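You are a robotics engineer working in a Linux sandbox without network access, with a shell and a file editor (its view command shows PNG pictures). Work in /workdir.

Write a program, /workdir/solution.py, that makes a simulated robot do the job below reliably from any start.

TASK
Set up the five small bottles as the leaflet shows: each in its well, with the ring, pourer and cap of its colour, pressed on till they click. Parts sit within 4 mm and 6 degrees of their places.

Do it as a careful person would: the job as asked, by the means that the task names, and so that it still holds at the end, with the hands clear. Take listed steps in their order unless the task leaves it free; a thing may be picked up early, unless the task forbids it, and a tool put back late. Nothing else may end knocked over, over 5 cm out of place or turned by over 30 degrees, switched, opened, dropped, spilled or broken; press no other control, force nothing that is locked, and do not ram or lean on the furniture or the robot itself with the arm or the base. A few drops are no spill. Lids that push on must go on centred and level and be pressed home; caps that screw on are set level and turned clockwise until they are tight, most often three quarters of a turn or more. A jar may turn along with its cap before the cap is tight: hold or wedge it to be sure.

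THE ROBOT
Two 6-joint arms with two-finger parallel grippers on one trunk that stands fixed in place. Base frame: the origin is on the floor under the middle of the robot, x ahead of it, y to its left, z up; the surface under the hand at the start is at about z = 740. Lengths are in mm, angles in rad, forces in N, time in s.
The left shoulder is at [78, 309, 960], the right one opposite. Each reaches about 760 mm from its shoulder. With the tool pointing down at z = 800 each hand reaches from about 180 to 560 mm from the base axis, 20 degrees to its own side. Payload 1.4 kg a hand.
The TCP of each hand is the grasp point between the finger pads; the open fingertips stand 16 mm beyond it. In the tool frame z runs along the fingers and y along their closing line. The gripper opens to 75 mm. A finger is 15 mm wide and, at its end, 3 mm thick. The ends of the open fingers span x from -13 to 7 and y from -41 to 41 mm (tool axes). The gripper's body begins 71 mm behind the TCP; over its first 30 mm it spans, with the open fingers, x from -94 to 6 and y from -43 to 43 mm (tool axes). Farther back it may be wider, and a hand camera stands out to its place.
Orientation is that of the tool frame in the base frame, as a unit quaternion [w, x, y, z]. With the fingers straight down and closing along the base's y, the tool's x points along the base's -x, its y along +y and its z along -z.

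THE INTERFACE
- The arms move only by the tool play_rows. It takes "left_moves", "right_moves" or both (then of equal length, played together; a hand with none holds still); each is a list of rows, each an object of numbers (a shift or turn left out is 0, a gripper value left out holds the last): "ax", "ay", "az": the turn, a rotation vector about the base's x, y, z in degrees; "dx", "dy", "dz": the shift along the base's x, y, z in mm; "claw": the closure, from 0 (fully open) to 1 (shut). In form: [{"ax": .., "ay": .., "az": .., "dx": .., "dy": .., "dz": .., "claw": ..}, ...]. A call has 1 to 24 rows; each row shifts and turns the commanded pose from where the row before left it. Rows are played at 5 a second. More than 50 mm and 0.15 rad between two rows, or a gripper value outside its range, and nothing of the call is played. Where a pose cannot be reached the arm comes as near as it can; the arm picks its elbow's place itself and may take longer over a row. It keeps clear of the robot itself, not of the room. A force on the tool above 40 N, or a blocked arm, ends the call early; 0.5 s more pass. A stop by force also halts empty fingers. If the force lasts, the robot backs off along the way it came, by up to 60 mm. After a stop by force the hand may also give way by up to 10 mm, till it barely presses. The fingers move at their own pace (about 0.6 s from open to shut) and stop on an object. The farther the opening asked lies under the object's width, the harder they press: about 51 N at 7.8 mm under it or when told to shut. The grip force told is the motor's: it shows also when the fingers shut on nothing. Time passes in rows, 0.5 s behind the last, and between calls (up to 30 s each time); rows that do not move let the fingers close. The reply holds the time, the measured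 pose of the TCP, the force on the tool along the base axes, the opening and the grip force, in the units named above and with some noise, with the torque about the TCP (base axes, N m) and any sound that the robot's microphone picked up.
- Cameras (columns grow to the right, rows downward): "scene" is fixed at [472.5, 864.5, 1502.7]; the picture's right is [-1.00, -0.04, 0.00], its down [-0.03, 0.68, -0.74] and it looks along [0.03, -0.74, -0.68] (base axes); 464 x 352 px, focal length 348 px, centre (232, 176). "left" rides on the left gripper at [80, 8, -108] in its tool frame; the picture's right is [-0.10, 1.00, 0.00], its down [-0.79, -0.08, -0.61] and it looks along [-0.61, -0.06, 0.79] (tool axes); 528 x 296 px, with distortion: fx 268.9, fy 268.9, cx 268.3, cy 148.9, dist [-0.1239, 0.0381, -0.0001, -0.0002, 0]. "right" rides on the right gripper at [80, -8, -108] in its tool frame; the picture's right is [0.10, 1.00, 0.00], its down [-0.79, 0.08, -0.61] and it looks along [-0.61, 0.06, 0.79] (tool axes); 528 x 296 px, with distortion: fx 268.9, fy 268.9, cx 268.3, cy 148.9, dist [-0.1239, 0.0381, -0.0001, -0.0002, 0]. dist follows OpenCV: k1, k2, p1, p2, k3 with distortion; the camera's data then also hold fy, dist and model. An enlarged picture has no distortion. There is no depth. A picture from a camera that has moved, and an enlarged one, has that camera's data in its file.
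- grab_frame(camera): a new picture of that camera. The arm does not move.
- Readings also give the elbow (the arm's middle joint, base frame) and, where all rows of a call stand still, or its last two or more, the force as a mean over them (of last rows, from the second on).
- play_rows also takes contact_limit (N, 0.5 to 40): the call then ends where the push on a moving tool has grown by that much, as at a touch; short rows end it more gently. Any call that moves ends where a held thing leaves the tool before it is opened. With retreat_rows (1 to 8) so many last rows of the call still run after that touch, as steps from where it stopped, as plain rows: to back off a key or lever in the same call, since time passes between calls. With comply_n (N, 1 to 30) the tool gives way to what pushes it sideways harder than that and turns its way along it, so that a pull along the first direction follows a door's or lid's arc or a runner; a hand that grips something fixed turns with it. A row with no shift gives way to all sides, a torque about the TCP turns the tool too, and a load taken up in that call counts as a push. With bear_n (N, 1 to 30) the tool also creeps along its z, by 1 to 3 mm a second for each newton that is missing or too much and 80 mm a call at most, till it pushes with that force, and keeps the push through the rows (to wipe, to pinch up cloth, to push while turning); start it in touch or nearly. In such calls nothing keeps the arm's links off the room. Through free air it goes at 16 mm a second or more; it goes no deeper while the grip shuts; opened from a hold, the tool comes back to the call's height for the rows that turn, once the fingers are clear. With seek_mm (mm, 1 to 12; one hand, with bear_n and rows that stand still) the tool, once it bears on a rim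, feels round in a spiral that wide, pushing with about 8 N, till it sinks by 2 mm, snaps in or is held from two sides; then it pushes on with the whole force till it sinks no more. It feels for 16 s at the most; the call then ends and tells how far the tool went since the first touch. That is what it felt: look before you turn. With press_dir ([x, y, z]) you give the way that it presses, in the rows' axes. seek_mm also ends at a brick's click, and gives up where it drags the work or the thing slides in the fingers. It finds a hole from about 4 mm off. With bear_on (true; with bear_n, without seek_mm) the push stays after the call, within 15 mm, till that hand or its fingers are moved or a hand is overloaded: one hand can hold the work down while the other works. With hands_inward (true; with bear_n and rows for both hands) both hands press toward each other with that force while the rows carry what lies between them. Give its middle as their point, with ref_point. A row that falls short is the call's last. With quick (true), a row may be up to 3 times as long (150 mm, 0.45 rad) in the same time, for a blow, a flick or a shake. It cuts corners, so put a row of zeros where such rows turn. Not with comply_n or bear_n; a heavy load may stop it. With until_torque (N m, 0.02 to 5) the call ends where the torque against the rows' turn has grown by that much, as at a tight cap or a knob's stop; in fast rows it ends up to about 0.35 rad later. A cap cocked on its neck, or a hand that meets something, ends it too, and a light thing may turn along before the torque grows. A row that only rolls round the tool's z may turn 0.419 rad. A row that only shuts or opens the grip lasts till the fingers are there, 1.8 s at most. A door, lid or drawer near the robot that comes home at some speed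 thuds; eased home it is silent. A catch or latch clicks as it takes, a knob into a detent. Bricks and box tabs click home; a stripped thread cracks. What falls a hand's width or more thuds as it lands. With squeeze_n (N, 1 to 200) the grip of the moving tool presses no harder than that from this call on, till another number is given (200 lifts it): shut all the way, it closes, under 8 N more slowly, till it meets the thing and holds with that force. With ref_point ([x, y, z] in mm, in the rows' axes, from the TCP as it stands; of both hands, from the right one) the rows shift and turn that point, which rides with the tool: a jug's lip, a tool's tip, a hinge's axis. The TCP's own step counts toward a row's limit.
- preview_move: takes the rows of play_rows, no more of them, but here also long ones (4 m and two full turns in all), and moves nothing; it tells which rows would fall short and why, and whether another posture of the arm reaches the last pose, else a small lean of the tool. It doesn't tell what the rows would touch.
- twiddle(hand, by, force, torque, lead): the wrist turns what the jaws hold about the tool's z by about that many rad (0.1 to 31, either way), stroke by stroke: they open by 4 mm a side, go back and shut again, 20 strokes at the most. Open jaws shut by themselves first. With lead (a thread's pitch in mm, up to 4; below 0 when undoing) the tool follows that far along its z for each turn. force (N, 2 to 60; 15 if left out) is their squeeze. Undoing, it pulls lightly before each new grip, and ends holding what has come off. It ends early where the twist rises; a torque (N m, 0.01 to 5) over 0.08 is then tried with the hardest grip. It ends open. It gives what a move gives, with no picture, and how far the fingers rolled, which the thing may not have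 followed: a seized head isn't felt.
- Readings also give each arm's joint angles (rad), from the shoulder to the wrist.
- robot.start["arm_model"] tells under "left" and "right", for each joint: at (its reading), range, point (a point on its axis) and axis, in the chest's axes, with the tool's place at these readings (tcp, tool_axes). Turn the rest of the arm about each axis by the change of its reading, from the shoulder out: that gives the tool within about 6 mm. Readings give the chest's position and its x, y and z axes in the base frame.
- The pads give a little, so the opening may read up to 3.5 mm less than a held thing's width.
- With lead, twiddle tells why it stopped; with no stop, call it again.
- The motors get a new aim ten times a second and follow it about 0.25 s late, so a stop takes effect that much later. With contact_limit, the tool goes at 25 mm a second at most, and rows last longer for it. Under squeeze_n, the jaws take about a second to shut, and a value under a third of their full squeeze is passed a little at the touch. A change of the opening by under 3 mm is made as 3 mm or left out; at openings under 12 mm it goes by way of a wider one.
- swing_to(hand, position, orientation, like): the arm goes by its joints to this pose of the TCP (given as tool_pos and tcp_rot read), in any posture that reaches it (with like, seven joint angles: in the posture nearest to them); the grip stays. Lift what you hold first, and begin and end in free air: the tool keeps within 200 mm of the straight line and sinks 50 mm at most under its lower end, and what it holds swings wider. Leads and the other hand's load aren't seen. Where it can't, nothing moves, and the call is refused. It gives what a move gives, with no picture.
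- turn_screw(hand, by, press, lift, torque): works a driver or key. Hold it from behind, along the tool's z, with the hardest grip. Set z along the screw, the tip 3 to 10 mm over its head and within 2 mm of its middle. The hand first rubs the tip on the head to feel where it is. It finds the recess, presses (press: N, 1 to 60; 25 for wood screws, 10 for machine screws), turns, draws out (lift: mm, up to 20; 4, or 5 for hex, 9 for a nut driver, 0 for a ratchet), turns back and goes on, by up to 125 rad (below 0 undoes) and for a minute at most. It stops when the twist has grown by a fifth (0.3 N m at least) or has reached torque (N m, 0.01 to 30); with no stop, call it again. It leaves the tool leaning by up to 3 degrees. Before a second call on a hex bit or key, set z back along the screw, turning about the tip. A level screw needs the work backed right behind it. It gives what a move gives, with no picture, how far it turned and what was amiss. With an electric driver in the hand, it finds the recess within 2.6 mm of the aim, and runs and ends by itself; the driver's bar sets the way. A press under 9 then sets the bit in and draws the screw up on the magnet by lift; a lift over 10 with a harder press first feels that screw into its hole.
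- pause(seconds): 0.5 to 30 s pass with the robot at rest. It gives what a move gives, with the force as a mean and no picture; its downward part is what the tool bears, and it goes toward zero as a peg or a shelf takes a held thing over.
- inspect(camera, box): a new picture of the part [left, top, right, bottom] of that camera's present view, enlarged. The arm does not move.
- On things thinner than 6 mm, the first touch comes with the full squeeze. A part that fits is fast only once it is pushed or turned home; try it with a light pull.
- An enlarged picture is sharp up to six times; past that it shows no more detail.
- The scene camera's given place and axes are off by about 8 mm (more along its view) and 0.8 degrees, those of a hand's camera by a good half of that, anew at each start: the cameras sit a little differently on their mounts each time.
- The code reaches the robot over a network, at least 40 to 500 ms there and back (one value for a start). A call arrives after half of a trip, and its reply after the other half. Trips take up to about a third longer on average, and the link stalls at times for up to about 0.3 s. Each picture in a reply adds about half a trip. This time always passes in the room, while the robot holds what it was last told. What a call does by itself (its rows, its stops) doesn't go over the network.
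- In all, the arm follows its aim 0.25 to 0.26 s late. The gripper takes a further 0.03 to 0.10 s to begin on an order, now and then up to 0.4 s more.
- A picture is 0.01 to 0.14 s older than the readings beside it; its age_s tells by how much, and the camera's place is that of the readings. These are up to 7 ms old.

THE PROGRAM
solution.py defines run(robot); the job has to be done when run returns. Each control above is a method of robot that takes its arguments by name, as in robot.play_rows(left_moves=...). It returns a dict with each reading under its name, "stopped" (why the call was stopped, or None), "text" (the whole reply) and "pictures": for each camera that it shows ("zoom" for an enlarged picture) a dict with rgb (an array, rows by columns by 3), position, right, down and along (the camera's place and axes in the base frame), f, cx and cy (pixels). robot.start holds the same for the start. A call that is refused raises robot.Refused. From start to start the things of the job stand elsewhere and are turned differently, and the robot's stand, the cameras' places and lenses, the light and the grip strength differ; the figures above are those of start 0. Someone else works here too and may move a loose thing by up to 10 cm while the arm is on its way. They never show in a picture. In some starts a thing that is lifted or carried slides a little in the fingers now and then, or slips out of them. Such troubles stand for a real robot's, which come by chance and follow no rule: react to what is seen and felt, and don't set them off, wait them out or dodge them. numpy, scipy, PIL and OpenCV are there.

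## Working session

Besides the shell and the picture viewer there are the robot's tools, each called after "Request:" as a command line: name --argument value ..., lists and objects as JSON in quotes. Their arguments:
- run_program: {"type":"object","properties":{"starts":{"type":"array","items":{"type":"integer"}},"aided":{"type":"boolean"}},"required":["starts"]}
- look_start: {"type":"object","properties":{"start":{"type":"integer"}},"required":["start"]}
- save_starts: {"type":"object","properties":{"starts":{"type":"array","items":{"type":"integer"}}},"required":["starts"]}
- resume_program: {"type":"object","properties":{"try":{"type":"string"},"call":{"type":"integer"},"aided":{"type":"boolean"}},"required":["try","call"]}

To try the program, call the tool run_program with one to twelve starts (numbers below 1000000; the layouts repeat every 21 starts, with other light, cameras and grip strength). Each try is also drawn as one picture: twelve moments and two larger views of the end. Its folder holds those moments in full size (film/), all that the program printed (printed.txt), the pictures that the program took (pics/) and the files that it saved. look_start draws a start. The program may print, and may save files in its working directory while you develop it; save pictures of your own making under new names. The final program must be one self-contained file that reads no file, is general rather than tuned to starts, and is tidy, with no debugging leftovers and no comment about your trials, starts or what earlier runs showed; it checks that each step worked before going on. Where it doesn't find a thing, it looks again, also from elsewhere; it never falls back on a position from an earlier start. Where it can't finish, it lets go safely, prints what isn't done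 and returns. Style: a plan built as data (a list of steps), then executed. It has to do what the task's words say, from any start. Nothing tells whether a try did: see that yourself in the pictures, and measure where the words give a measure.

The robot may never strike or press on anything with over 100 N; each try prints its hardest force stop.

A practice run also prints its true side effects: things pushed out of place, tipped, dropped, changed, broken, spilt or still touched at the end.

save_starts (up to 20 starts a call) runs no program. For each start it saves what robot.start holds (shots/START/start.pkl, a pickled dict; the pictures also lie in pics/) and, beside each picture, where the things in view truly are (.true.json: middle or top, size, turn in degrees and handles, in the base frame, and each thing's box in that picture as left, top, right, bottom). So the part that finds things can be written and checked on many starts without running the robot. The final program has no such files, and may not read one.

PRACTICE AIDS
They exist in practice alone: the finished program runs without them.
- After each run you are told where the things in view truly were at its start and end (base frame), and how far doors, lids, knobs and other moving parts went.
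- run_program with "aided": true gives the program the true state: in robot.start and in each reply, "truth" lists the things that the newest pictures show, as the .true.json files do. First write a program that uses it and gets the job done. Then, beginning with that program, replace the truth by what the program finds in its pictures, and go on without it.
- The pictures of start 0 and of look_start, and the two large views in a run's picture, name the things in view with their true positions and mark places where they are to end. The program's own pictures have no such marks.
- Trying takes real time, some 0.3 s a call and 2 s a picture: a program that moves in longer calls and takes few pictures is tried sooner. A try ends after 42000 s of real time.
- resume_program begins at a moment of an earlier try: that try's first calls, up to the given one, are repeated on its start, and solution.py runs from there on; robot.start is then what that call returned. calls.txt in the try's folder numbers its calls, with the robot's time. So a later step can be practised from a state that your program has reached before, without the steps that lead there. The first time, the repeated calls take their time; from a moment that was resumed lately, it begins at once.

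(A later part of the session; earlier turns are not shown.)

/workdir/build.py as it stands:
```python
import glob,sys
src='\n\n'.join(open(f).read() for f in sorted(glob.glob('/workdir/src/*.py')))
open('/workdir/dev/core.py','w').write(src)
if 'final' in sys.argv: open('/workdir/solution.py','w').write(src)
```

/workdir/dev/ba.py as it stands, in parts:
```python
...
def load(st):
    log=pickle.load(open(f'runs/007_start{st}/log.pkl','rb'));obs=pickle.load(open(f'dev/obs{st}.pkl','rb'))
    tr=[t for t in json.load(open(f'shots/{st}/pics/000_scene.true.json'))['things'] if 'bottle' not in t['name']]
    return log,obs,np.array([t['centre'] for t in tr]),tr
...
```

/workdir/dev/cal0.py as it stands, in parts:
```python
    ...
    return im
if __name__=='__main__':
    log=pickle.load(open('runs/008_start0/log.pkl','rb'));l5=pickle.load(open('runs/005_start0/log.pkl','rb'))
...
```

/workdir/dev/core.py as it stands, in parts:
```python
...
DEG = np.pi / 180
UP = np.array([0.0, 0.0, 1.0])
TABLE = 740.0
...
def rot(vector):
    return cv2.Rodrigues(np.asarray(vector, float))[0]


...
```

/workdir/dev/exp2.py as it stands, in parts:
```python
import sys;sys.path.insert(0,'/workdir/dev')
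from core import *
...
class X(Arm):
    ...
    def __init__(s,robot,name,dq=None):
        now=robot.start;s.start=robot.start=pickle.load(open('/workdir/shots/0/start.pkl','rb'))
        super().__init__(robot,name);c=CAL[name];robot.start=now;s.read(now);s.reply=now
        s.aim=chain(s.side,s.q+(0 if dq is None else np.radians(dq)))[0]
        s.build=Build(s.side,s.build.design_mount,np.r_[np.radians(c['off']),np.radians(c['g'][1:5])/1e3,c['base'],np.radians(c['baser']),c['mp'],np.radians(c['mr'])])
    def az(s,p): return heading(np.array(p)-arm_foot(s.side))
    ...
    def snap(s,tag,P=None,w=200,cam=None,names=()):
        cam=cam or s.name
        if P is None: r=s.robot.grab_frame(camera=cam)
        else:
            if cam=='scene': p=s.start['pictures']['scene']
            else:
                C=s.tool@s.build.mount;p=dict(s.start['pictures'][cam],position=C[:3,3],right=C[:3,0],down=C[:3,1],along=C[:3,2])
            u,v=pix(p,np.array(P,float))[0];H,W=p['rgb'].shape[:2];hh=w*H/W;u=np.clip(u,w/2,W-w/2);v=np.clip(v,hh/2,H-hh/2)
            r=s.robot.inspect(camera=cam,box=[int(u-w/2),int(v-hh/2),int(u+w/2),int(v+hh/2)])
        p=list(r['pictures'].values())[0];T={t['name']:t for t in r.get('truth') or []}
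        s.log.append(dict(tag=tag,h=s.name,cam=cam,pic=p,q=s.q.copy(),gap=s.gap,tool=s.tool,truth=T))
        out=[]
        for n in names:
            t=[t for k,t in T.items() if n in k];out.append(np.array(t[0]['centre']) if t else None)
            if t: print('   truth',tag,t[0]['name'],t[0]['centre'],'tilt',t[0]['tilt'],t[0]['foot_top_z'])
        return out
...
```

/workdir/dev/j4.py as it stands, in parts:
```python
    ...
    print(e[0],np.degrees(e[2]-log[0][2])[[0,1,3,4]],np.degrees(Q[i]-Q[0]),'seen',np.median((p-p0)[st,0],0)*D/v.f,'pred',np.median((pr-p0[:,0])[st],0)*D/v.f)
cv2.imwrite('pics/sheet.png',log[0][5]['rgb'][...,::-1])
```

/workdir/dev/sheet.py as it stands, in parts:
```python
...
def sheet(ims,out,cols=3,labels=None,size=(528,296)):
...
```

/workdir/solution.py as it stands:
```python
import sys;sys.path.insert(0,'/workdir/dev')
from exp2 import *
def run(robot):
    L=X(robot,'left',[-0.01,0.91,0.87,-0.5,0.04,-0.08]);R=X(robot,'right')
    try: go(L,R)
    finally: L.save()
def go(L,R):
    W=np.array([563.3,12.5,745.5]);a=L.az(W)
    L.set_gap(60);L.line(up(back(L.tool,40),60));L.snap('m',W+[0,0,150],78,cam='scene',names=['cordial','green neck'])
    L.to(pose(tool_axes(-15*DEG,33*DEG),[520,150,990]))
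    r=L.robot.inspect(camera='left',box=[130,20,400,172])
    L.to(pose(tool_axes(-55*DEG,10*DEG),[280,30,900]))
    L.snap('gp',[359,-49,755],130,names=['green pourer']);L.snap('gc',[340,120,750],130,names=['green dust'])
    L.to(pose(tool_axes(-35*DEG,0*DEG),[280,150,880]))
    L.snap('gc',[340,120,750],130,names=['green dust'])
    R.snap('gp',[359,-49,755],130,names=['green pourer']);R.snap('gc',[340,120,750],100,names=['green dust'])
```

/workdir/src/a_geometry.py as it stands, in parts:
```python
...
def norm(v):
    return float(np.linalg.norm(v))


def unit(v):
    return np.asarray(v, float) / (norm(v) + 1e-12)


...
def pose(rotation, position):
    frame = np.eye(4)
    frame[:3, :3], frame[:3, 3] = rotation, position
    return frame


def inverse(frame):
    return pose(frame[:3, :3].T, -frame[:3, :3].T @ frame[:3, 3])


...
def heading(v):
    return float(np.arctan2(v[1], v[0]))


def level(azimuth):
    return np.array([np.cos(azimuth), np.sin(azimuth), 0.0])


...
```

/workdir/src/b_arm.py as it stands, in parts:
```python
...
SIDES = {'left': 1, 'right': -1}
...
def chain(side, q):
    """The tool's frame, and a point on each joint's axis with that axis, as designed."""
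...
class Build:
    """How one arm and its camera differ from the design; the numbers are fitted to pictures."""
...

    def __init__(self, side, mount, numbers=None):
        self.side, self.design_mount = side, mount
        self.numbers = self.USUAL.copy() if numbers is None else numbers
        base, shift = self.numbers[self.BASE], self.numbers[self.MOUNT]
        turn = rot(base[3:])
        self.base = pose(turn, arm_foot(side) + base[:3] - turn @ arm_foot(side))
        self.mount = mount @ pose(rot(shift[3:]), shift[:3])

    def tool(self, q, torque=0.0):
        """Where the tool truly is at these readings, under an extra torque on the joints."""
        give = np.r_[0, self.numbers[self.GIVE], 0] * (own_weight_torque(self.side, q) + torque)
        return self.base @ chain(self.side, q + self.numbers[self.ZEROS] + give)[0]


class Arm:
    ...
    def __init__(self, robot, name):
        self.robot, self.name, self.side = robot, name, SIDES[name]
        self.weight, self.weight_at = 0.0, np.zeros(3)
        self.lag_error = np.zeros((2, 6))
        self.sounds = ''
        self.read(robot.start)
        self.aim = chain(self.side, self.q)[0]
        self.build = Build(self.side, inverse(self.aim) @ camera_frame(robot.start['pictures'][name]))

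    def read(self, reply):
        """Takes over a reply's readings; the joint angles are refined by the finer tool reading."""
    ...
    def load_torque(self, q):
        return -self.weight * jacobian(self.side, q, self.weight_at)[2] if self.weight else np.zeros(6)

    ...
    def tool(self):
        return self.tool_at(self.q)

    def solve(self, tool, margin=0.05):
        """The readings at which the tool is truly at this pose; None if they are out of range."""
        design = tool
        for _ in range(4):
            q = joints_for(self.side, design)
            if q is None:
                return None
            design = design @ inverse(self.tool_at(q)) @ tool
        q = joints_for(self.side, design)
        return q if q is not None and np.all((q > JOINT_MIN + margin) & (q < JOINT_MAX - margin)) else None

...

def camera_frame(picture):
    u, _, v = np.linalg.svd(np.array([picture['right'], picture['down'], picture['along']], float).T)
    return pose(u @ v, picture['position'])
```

```bash
cd /workdir && python3 - <<'E'
s=open('src/b_arm.py').read()
s=s.replace("""    def __init__(self, side, mount, numbers=None):
        self.side, self.design_mount = side, mount
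""","""    def __init__(self, side, numbers=None):
        self.side = side
""").replace("""        self.mount = mount @ pose(rot(shift[3:]), shift[:3])""","""        self.mount_error = pose(rot(shift[3:]), shift[:3])""")
s=s.replace("""        self.build = Build(self.side, inverse(self.aim) @ camera_frame(robot.start['pictures'][name]))
""","""        self.build = Build(self.side)
        self.lens = Lens(robot.start['pictures'][name])
        self.mount = inverse(self.aim) @ camera_frame(robot.start['pictures'][name])
        self.gains = np.ones(3, np.float32)
""")
s=s.replace("""    def solve(self, tool, margin""","""    def camera_at(self, tool):
        return tool @ self.mount @ self.build.mount_error

    def solve(self, tool, margin""")
s=s[:s.index("def camera_frame")].rstrip()+'\n'
open('src/b_arm.py','w').write(s)
s=open('dev/exp2.py').read()
s=s.replace("Build(s.side,s.build.design_mount,","Build(s.side,").replace("C=s.tool@s.build.mount;","C=s.camera_at(s.tool);")
open('dev/exp2.py','w').write(s)
E
cat > src/c_vision.py <<'E'
# ---------------------------------------------------------------- pictures and shapes

# The order of the wells on the leaflet and on the rack's strip, from left to right.
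COLOURS = ('orange', 'red', 'purple', 'green', 'blue')
# Hue, its loose and its strict tolerance, and the loose and the strict least saturation.
HUES = {'orange': (20, 7.5, 5, 0.62, 0.74), 'red': (2, 10, 7, 0.48, 0.66), 'purple': (280, 36, 18, 0.25, 0.42),
        'green': (118, 36, 22, 0.36, 0.48), 'blue': (220, 18, 10, 0.34, 0.52)}
TABLE_RGB = np.array([205.0, 193.0, 163.0])


@dataclass(frozen=True)
class Shape:
    """A turned part. Heights run along its axis, from the face on which it sits when fitted."""
    coloured: np.ndarray    # convex pieces of its coloured outline, three (height, radius) circles each
    middle: float           # the height of the middle of that outline
    solid: tuple            # (from, to, radius) cylinders that make up all of it
    rests: tuple            # (height of its origin, rise of its axis) for the ways in which it can rest


SHAPES = {
    'bottle': Shape(np.array([[(28, 25.2), (60, 25.2), (98, 25.2)]]), 63,
                    ((0, 112, 25.2), (112, 126, 20), (126, 154, 12)), ((0, 90), (25, 0))),
    'ring': Shape(np.array([[(0, 18.3), (15.5, 18.3), (16, 17.8)]]), 8,
                  ((0, 16, 18.3),), ((0, 90), (18.3, 0))),
    'pourer': Shape(np.array([[(-20, 6.1), (-16, 6.5), (2, 6.5)], [(0, 15.3), (2, 15.3), (4, 15.3)],
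                              [(2, 10.8), (8, 10.8), (16, 10.8)]]
                             + [[(z - 1.4, 6.5), (z, 8.2), (z + 1.4, 6.5)] for z in (-14.5, -10.55, -6.6, -2.65)]), 0,
                    ((-20, 0, 8.2), (0, 4, 15.3), (4, 16, 10.8), (16, 41, 4.8)), ((15.8, -18), (20, 90))),
    'cap': Shape(np.array([[(0, 9.3), (3, 9.3), (4, 8.4)], [(0, 8.45), (29, 8.0), (31, 5.0)]]), 15,
                 ((0, 31, 9.0),), ((9.3, -2), (0, 90), (31, -90))),
}


def camera_frame(picture):
    u, _, v = np.linalg.svd(np.array([picture['right'], picture['down'], picture['along']], float).T)
    return pose(u @ v, picture['position'])


class Lens:
    def __init__(self, picture):
        self.f, self.centre = picture['f'], np.array([picture['cx'], picture['cy']]) - 0.5
        self.bend = (0.0, 0.0) if picture.get('dist') is None else picture['dist'][:2]
        self.size = np.array(picture['rgb'].shape[1::-1])

    def stretch(self, xy):
        square = (xy * xy).sum(-1, keepdims=True)
        return 1 + self.bend[0] * square + self.bend[1] * square ** 2

    def rays(self, pixels):
        """Where the pixels' rays meet the plane at depth 1."""
        xy = seen = (np.asarray(pixels, float) - self.centre) / self.f
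        for _ in range(8):
            xy = seen / self.stretch(xy)
        return xy

    def pixels(self, camera, points):
        local = (np.asarray(points, float) - camera[:3, 3]) @ camera[:3, :3]
        xy = np.where(local[..., 2:] > 1, np.clip(local[..., :2] / np.maximum(local[..., 2:], 1), -3, 3), 3)
        return xy * self.stretch(xy) * self.f + self.centre

    def shows(self, pixels, border=0):
        return np.all((pixels >= border) & (pixels <= self.size - 1 - border), axis=-1)


class Viewpoint:
    """The readings at which a picture was taken; its place follows the arm's latest calibration."""

    def __init__(self, arm, picture):
        self.arm, self.q, self.torque = arm, arm.q.copy(), arm.load_torque(arm.q)
        self.mount = inverse(chain(arm.side, arm.q)[0]) @ camera_frame(picture)

    def camera(self, build=None):
        build = build or self.arm.build
        return build.tool(self.q, self.torque) @ self.mount @ build.mount_error


class Picture:
    """A new picture of a hand's camera, whole or enlarged."""

    def __init__(self, arm, box=None):
        if box is None:
            data = arm.robot.grab_frame(camera=arm.name)['pictures'][arm.name]
        else:
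            data = arm.robot.inspect(camera=arm.name, box=[int(v) for v in box])['pictures']['zoom']
        self.arm, self.lens, self.viewpoint = arm, Lens(data), Viewpoint(arm, data)
        self.raw = np.asarray(data['rgb'])
        self.develop()

    def develop(self):
        self.camera = self.viewpoint.camera()
        self.image = cv2.GaussianBlur(self.raw * self.arm.gains, (0, 0), 0.7)
        self.hsv = cv2.cvtColor(self.image / 255, cv2.COLOR_RGB2HSV)

    def pixels(self, points):
        return self.lens.pixels(self.camera, points)

    def directions(self, pixels):
        xy = self.lens.rays(pixels)
        return np.concatenate([xy, np.ones_like(xy[..., :1])], -1) @ self.camera[:3, :3].T

    def at_height(self, pixels, height):
        """Where the pixels' rays meet a level plane."""
        rays = self.directions(pixels)
        return self.camera[:3, 3] + rays * (height - self.camera[2, 3]) / np.minimum(rays[..., 2:], -1e-3)

    def sample(self, pixels, layer=None):
        pixels = pixels.astype(np.float32)
        return cv2.remap(self.image if layer is None else layer, pixels[..., 0], pixels[..., 1], cv2.INTER_LINEAR,
                         borderMode=cv2.BORDER_REPLICATE)

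    def blobs(self, colour, least=12):
        """Masks of the patches of one colour, with their holes filled."""
        hue, saturation, value = np.moveaxis(self.hsv, 2, 0)
        middle, loose, strict, pale, full = HUES[colour]
        off = np.abs((hue - middle + 180) % 360 - 180)
        labels, count = ndimage.label((off < loose) & (saturation > pale) & (value > 0.1), np.ones((3, 3)))
        sure = (off < strict) & (saturation > full) & (value > (0.35 if colour == 'orange' else 0.2))
        areas, cores = np.bincount(labels.ravel()), np.bincount(labels[sure], minlength=count + 1)
        masks = []
        for label in np.flatnonzero((areas >= least) & (cores >= np.maximum(3, 0.1 * areas))):
            mask = (labels == label).astype(np.uint8)
            outer = cv2.findContours(mask, cv2.RETR_EXTERNAL, cv2.CHAIN_APPROX_SIMPLE)[0]
            masks += [cv2.drawContours(mask, outer, -1, 1, -1)] if label else []
        return masks

    def outline(self, mask, count=140):
        """Rays through a mask's edge, to a fraction of a pixel, and the colour just outside each."""
        points, normals = [], []
        for contour in cv2.findContours(mask, cv2.RETR_EXTERNAL, cv2.CHAIN_APPROX_NONE)[0]:
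            line = ndimage.gaussian_filter1d(contour[:, 0].astype(float), 1.5, axis=0, mode='wrap')
            along = np.roll(line, -2, 0) - np.roll(line, 2, 0)
            points.append(line)
            normals.append(along[:, ::-1] * (-1, 1) / (np.linalg.norm(along, axis=1, keepdims=True) + 1e-9))
        points, normals = np.vstack(points + [np.zeros((0, 2))]), np.vstack(normals + [np.zeros((0, 2))])
        keep = np.flatnonzero(self.lens.shows(points, 4))
        if len(keep) < 8:
            return np.zeros((0, 2)), np.zeros((0, 3))
        keep = keep[np.unique(np.linspace(0, len(keep) - 1, count).astype(int))]
        points, normals, steps = points[keep], normals[keep], np.arange(-3, 4.01, 0.5)
        colours = self.sample(points[:, None] + normals[:, None] * steps[:, None])
        change = ((colours[:, 2:] - colours[:, :-2]) ** 2).sum(2) * np.exp(-((steps[1:-1] - 0.5) / 3) ** 2)
        change = np.maximum(change - 0.5 * change.max(1, keepdims=True), 0) + 1e-9
        return self.lens.rays(points + normals * (change @ steps[1:-1] / change.sum(1))[:, None]), colours[:, -1]


def balance(picture):
    """Sets a camera's gains so that the table top, the commonest bright surface, has its own colour."""
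    pixels = picture.raw[:picture.raw.shape[0] // 2].reshape(-1, 3).astype(float)
    value = pixels.max(1)
    bright = pixels[(value >= np.percentile(value, 65)) & (pixels.min(1) > 0.56 * value)]
    if len(bright) > 2000:
        picture.arm.gains = (TABLE_RGB / np.median(bright, axis=0)).astype(np.float32)
        picture.develop()


FAN = np.linspace(0, 2 * np.pi, 72, endpoint=False)


def tangents(pieces, origins, axes):
    """Lines that touch the outline of each convex piece, for several poses in the camera's frame."""
    centres = origins[:, None, None] + pieces[..., :1] * axes[:, None, None]
    discs = (np.eye(3) - axes[:, :, None] * axes[:, None])[:, None, None] * pieces[..., 1, None, None] ** 2
    conics = discs - centres[..., None] * centres[..., None, :]
    conics = conics / conics[..., 2:, 2:]
    middle = conics[..., :2, 2]
    spread = middle[..., None] * middle[..., None, :] - conics[..., :2, :2]

    def support(angles):
        c, s = np.cos(angles)[:, :, None], np.sin(angles)[:, :, None]
        square = spread[..., 0, :1] * c * c + 2 * spread[..., 0, 1:] * c * s + spread[..., 1, 1:] * s * s
        return middle[..., :1] * c + middle[..., 1:] * s + np.sqrt(np.maximum(square, 0))

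    angles = np.broadcast_to(FAN, centres.shape[:2] + FAN.shape)
    reach = support(angles)
    lead = reach[:, :, :-1] - reach[:, :, 1:]
    after = np.roll(lead, -1, 3)
    crossing = FAN + FAN[1] * np.clip(lead / (lead - after + 1e-15), 0, 1)
    flanks = np.concatenate([np.take_along_axis(crossing, flip.argmax(3)[..., None], 3)[..., 0]
                             for flip in ((lead < 0) & (after >= 0), (lead >= 0) & (after < 0))], 2)
    angles = np.concatenate([angles, flanks], 2)
    return np.stack([np.cos(angles), np.sin(angles), -np.concatenate([reach.max(2), support(flanks).max(2)], 2)], 3)


def outside(kind, camera, origins, axes, rays, nearby=False):
    """How far outside a part's coloured outline each ray passes (at depth 1), for each pose.

    With nearby, all poses are taken to be next to the first, which is much faster."""
    origins, axes = (np.atleast_2d(origins) - camera[:3, 3]) @ camera[:3, :3], np.atleast_2d(axes) @ camera[:3, :3]
    rays, pieces = np.c_[rays, np.ones(len(rays))], SHAPES[kind].coloured

    def distance(some):
        lines = tangents(some, origins, axes)
        if not nearby:
            return (lines @ rays.T).max(2).min(1)
        first = lines[0] @ rays.T
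        piece = first.max(1).argmin(0)
        return (lines[:, piece, first.argmax(1)[piece, np.arange(len(rays))]] * rays).sum(2)

    result = distance(pieces)
    if kind == 'bottle':        # A label is a band: the end that faces the camera is open.
        eye = -origins[0] @ axes[0]
        for end, faces in ((pieces[:, :1], eye < pieces[0, 0, 0]), (pieces[:, 2:], eye > pieces[0, 2, 0])):
            if faces:
                result = np.maximum(result, -distance(np.repeat(end, 3, axis=1)))
    return result


@dataclass
class Fit:
    kind: str
    origin: np.ndarray
    axis: np.ndarray
    misfit: float = 1.0         # 0 if all outline points lie on the model, 1 if none do
    covered: float = 0.0        # mm of outline that agree with the model
    spread: np.ndarray = None   # covariance of the middle

    @property
    def middle(self):
        return self.origin + SHAPES[self.kind].middle * self.axis


def fit_outline(picture, rays, guess, shift, swing, rise, coarse=3.0, across=None):
    """Fits a part's pose to outline rays. The guess is trusted to within shift (mm along the base axes),
    swing (rad, about the vertical or towards 'across') and rise (rad, at right angles to that)."""
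    height, camera = SHAPES[guess.kind].middle, picture.camera
    depth = (guess.middle - camera[:3, 3]) @ camera[:3, 2]
    if across is None:
        across = np.cross(UP, guess.axis) if abs(guess.axis[2]) < 0.9 else camera[:3, 0]
    second = unit(np.cross(guess.axis, across))
    tilts = np.array([np.cross(second, guess.axis), second])
    prior = np.diag(1 / np.r_[np.broadcast_to(shift, 3), swing, rise] ** 2)
    probes = np.vstack([np.zeros(5), np.diag([0.01, 0.01, 0.01, 5e-4, 5e-4])])
    fine = max(0.1, 0.45 * depth / picture.lens.f)
    state = np.zeros(5)
    for scale in np.geomspace(max(coarse, fine), fine, 4):
        for _ in range(4):
            states = state + probes
            axes = guess.axis + states[:, 3:] @ tilts
            axes /= np.linalg.norm(axes, axis=1, keepdims=True)
            gaps = outside(guess.kind, camera, guess.middle + states[:, :3] - height * axes, axes, rays, True) * depth
            slopes = (gaps[1:] - gaps[0]).T / probes[1:].sum(1)
            weights = min(1, 30 / len(rays)) / (1 + (gaps[0] / (2 * scale)) ** 2) ** 2 / scale ** 2
            information = slopes.T @ (slopes * weights[:, None]) + prior
            step = np.linalg.solve(information, slopes.T @ (weights * gaps[0]) + prior @ state)
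            state -= step
            if np.abs(slopes @ step).max() < 0.15 * scale:
                break
    axis = unit(guess.axis + state[3:] @ tilts)
    origin = guess.middle + state[:3] - height * axis
    gaps = outside(guess.kind, camera, origin, axis, rays)[0] * depth
    agree = np.abs(gaps) < 3 * fine + 0.2
    spacing = np.median(np.linalg.norm(np.diff(rays, axis=0), axis=1)) * depth
    return Fit(guess.kind, origin, axis, float(np.mean(gaps ** 2 / (gaps ** 2 + (2 * fine + 0.2) ** 2))),
               agree.sum() * spacing, np.linalg.inv(information)[:3, :3])


def overlap(picture, fit, mask):
    """The share that a mask and a part's outline have in common, as far as the picture goes."""
    left, top, width, height = cv2.boundingRect(mask)
    pixels = np.stack(np.meshgrid(np.linspace(left - 0.6 * width, left + 1.6 * width, 48),
                                  np.linspace(top - 0.6 * height, top + 1.6 * height, 48)), 2).reshape(-1, 2)
    pixels = pixels[picture.lens.shows(pixels)].round().astype(int)
    model = outside(fit.kind, picture.camera, fit.origin, fit.axis, picture.lens.rays(pixels))[0] < 0
    seen = mask[pixels[:, 1], pixels[:, 0]] > 0
    return (model & seen).sum() / max((model | seen).sum(), 1)


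def recognise(picture, mask, floors, doubt, kinds=tuple(SHAPES)):
    """The part, resting on one of the floors (a function of the place), that explains a patch best.

    Gives (score, fit); doubt is how far off the picture's own height may be."""
    rays = picture.outline(mask)[0]
    if len(rays) < 12:
        return 0.0, None
    centre, eye = np.argwhere(mask).mean(0)[::-1], picture.camera[:3, 3]
    found = []
    for kind in kinds:
        shape = SHAPES[kind]
        for (lift, rise), floor in itertools.product(shape.rests, floors(picture, centre)):
            rise = rise * DEG
            middle = picture.at_height(centre, floor + lift + shape.middle * np.sin(rise))
            depth = (middle - eye) @ picture.camera[:3, 2]
            area = mask.sum() * (depth / picture.lens.f) ** 2 * depth / norm(middle - eye)
            least, most = {'bottle': (900, 5200), 'ring': (380, 1700), 'pourer': (380, 1400), 'cap': (170, 850)}[kind]
            if not least < area < most or depth > 1000:
                continue
            turns = [0.0] if abs(rise) > 1 else np.arange(16) * np.pi / 8
            axes = np.array([level(turn) * np.cos(rise) + UP * np.sin(rise) for turn in turns])
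            costs = np.array([np.minimum(np.abs(outside(kind, picture.camera, middle - shape.middle * axis, axis, rays))
                                         * depth, 6).mean() for axis in axes])
            best = int(costs.argmin())
            if costs[best] > (5.2 if kind == 'bottle' else 3.2):
                continue
            dips = np.where(np.abs((np.arange(len(axes)) - best + 8) % 16 - 8) > 2, costs, np.inf)
            others = {'cap': [(best + 8) % 16], 'pourer': [int(dips.argmin())]}.get(kind, []) if len(axes) > 1 else []
            for axis in axes[[best] + others]:
                guess = Fit(kind, middle - shape.middle * axis, axis)
                fit = fit_outline(picture, rays, guess, (40, 40, doubt), 0.5 if len(axes) > 1 else doubt / 250,
                                  doubt / 250, 8.0 if kind == 'bottle' else 3.0)
                strain = ((fit.middle[2] - middle[2]) / (doubt + 0.015 * (eye[2] - middle[2]))) ** 2 \
                    + ((np.arcsin(fit.axis[2]) - rise) / (0.05 + doubt / 200)) ** 2
                found.append((overlap(picture, fit, mask) - 0.5 * fit.misfit - 0.01 * strain, fit))
    return max(found, key=lambda item: item[0], default=(0.0, None))


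def zoom_box(lens, pixels, border=1.25):
    """The part of a camera's view, enlarged at most six times, that holds these pixels."""
    low, high = pixels.min(0), pixels.max(0)
    share = np.clip(((high - low) * border + 10) / lens.size, 1 / 6, 0.98).max()
    half = lens.size * share / 2
    centre = np.clip((low + high) / 2, half, lens.size - half)
    return np.r_[centre - half, centre + half].round()


def rim_points(fit):
    """Points round a part's coloured outline."""
    first = unit(np.cross(fit.axis, (0.31, 0.53, 0.79)))
    circle = np.outer(np.cos(FAN[::6]), first) + np.outer(np.sin(FAN[::6]), np.cross(fit.axis, first))
    circles = SHAPES[fit.kind].coloured.reshape(-1, 2)
    return (fit.origin + circles[:, :1, None] * fit.axis + circles[:, 1:, None] * circle).reshape(-1, 3)


def refind(picture, colour, guess, shift, swing, rise, reach=6.0, beside=(), across=None):
    """Fits a part that is within reach (mm) of where it is expected; it may be partly hidden.

    Outline that belongs to the parts beside it, or borders on the fingers, is left out."""
    depth = (guess.middle - picture.camera[:3, 3]) @ picture.camera[:3, 2]
    masks = picture.blobs(colour, 25)
    if not masks or depth < 40:
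        return None
    rays, behind = picture.outline(np.max(masks, axis=0), 700)
    keep = behind.max(1) > 62
    if keep.sum() < 15:
        return None
    keep &= np.abs(outside(guess.kind, picture.camera, guess.origin, guess.axis, rays)[0]) * depth < reach
    for other in beside:
        keep &= outside(other.kind, picture.camera, other.origin, other.axis, rays)[0] * depth > 1.0
    if keep.sum() < 15:
        return None
    return fit_outline(picture, rays[keep][::1 + keep.sum() // 250], guess, shift, swing, rise, reach / 2, across)


# ---------------------------------------------------------------- self-calibration

@dataclass
class Sighting:
    mark: object            # whatever stood still while it was seen from several places
    viewpoint: Viewpoint
    point: np.ndarray       # in the camera's frame
    height: float           # where it must be, from the way it rests


def calibrate(arms, sightings, rounds=3):
    """Fits both arms' Build so that the sightings of each mark agree; gives where the marks are."""
    size = len(Build.USUAL)
    marks = list(dict.fromkeys(s.mark for s in sightings))
    views = list(dict.fromkeys(s.viewpoint for s in sightings))
    numbers = np.array([(arm.build.numbers - Build.USUAL) / Build.SPREAD for arm in arms])
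    columns = 2 * size + 3 * len(marks)
    prior = np.zeros((2 * size + 6, columns))
    prior[:2 * size, :2 * size] = np.eye(2 * size)
    prior[2 * size:, Build.BASE], prior[2 * size:, size:][:, Build.BASE] = np.eye(6), -np.eye(6)
    for _ in range(rounds):
        cameras = {}
        for index, arm in enumerate(arms):
            builds = [Build(arm.side, Build.USUAL + (numbers[index] + probe) * Build.SPREAD)
                      for probe in np.vstack([np.zeros(size), 1e-3 * np.eye(size)])]
            cameras.update({view: np.array([view.camera(build) for build in builds]) for view in views if view.arm is arm})
        slopes, gaps = np.zeros((len(sightings), 4, columns)), np.zeros((len(sightings), 4))
        for row, sighting in enumerate(sightings):
            frames, first = cameras[sighting.viewpoint], arms.index(sighting.viewpoint.arm) * size
            points = frames[:, :3, :3] @ sighting.point + frames[:, :3, 3]
            ray, mark = unit(points[0] - frames[0, :3, 3]), 2 * size + 3 * marks.index(sighting.mark)
            side = unit(np.cross(ray, frames[0, :3, 1]))
            trust = np.array([side / 0.9, np.cross(ray, side) / 0.7, ray / (1 + 0.015 * norm(sighting.point))])
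            slopes[row, :3, first:first + size] = trust @ (points[1:] - points[0]).T / 1e-3
            slopes[row, :3, mark:mark + 3], slopes[row, 3, mark + 2] = -trust, 1.0
            gaps[row] = np.r_[trust @ points[0], -sighting.height]
        start = np.r_[numbers.ravel(), np.zeros(3 * len(marks))]
        weights = np.ones(len(sightings))
        for scale in (30, 15, 8, 5, 3, 3, 3, 3):
            system = np.vstack([(slopes * weights[:, None, None]).reshape(-1, columns), prior])
            wanted = -np.r_[(gaps * weights[:, None]).ravel(), prior @ start]
            change = np.linalg.solve(system.T @ system + 1e-9 * np.eye(columns), system.T @ wanted)
            misses = np.linalg.norm(gaps + slopes @ change, axis=1)
            weights = 1 / np.sqrt(1 + (misses / scale) ** 4)
        numbers += change[:2 * size].reshape(2, size)
    for arm, own in zip(arms, numbers):
        arm.build = Build(arm.side, Build.USUAL + own * Build.SPREAD)
    return dict(zip(marks, change[2 * size:].reshape(-1, 3))), misses
E
python3 build.py
cat > dev/t1.py <<'E'
import sys;sys.path.insert(0,'/workdir/dev')
from exp2 import *
import time
class Fake:
    def __init__(s,st): s.start=st
    def inspect(s,**k): return {'pictures':{'zoom':s.p}}
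    def grab_frame(s,camera): return {'pictures':{camera:s.p}}
def show(pic,fits):
    im=np.clip(pic.raw*pic.arm.gains,0,255).astype(np.uint8).copy()
    u,v=np.meshgrid(np.arange(im.shape[1]),np.arange(im.shape[0]));px=np.c_[u.ravel(),v.ravel()]
    for f,txt in fits:
        P=pic.pixels(rim_points(f));lo=P.min(0)-6;hi=P.max(0)+6;k=np.all((px>lo)&(px<hi),1)
        if k.sum()==0: continue
        m=np.zeros(im.shape[:2],np.uint8).ravel();ids=np.flatnonzero(k)
        for c in np.array_split(ids,1+len(ids)//5000): m[c]=outside(f.kind,pic.camera,f.origin,f.axis,pic.lens.rays(px[c]))[0]<0
        cv2.drawContours(im,cv2.findContours(m.reshape(im.shape[:2]),cv2.RETR_LIST,cv2.CHAIN_APPROX_NONE)[0],-1,(255,255,0),1)
        cv2.putText(im,txt,tuple(np.clip(lo,(0,12),(400,280)).astype(int).tolist()),0,.42,(0,0,0),3);cv2.putText(im,txt,tuple(np.clip(lo,(0,12),(400,280)).astype(int).tolist()),0,.42,(0,255,255),1)
    return im
if __name__=='__main__':
    from sheet import sheet
    rb=Fake(pickle.load(open('shots/0/start.pkl','rb')));A={h:X(rb,h) for h in SIDES};ims=[]
    for e in pickle.load(open('runs/018_start0/log.pkl','rb'))[1:]:
        a=A[e['h']];a.q=e['q'];rb.p=e['pic'];pic=Picture(a,[0,0,1,1]);fits=[]
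        for c in COLOURS:
            for m in pic.blobs(c,150):
                t=time.time();sc,f=recognise(pic,m,lambda p,c:[TABLE],2.)
                if f: print(e['tag'],c,f.kind,'%.2f %.2f'%(sc,f.misfit),f.origin,f.middle,'az %.0f rise %.1f'%(heading(f.axis)/DEG,np.arcsin(f.axis[2])/DEG),'%.2fs'%(time.time()-t));fits.append((f,'%s %.2f'%(f.kind,sc)))
        ims.append(show(pic,fits))
    sheet(ims,'pics/sheet.png',3)
E
python3 dev/t1.py
```

```text
gp green pourer 0.66 0.40 [351.53 -55.8  757.75] [351.53 -55.8  757.75] az 39 rise -17.9 0.06s
gp blue cap 0.77 0.30 [322.97   7.55 749.21] [322.99  -7.44 748.67] az -90 rise -2.1 0.03s
gc purple ring 0.23 0.76 [376.02  49.43 759.29] [374.95  57.36 759.32] az 98 rise 0.2 0.04s
gc green cap 0.92 0.07 [323.22  78.33 754.21] [335.93  86.27 753.66] az 32 rise -2.1 0.05s
gc blue pourer 0.28 0.75 [426.34 111.22 755.96] [426.34 111.22 755.96] az 139 rise -18.0 0.03s
gc green cap 0.81 0.27 [324.39  80.71 751.42] [336.98  88.84 750.97] az 33 rise -1.7 0.06s
gp purple ring 0.87 0.18 [385.4   46.16 744.74] [385.4   46.14 752.74] az -66 rise 89.9 0.06s
gp green pourer 0.96 0.05 [353.87 -58.06 758.09] [353.87 -58.06 758.09] az 38 rise -18.2 0.06s
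gp blue cap 0.94 0.04 [323.5  -20.63 751.03] [326.08  -5.86 750.52] az 80 rise -2.0 0.06s
gc purple ring 0.86 0.22 [385.78  47.64 743.21] [385.79  47.6  751.21] az -84 rise 89.7 0.05s
gc green cap 0.96 0.04 [329.42  76.25 751.09] [342.32  83.89 750.56] az 31 rise -2.0 0.05s
gc blue cap 0.92 0.07 [323.21 -20.64 751.09] [325.88  -5.89 750.58] az 80 rise -2.0 0.03s
```

View /workdir/pics/sheet.png

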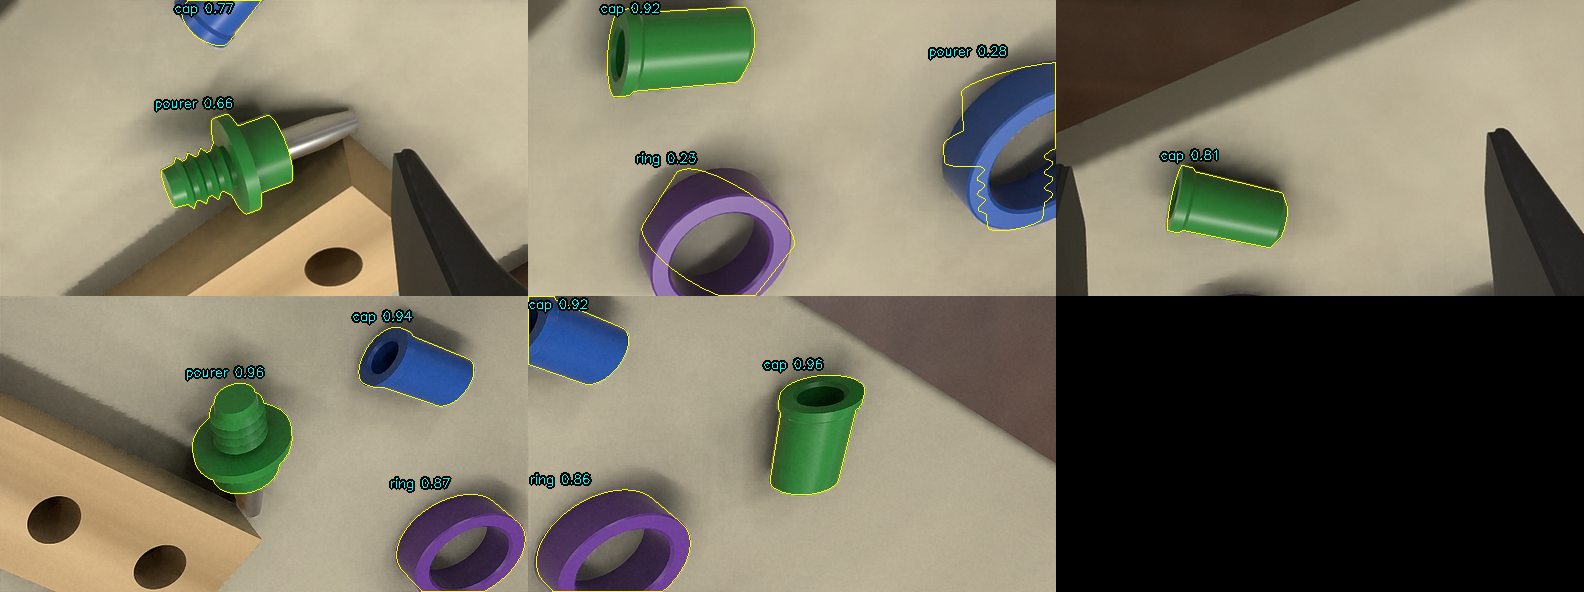

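```bash
cd /workdir && ls && cat build.py && wc -l src/*.py dev/*.py
```

```text
build.py
dev
pics
runs
shots
solution.py
src
start0
import glob,sys
src='\n\n'.join(open(f).read() for f in sorted(glob.glob('/workdir/src/*.py')))
open('/workdir/dev/core.py','w').write(src)
if 'final' in sys.argv: open('/workdir/solution.py','w').write(src)
   103 src/a_geometry.py
   239 src/b_arm.py
   390 src/c_vision.py
    21 dev/ba.py
    46 dev/ba2.py
    25 dev/cal0.py
    18 dev/col.py
   736 dev/core.py
    43 dev/exp.py
    41 dev/exp2.py
    14 dev/fr.py
    18 dev/j1.py
    16 dev/j2.py
    10 dev/j3.py
    17 dev/j4.py
    17 dev/k0.py
    91 dev/kin.py
    15 dev/ov.py
    40 dev/pnp.py
    30 dev/prof.py
    19 dev/rk.py
    38 dev/rk2.py
    19 dev/sheet.py
    29 dev/t1.py
    17 dev/unw.py
    84 dev/vis.py
  2136 total
```

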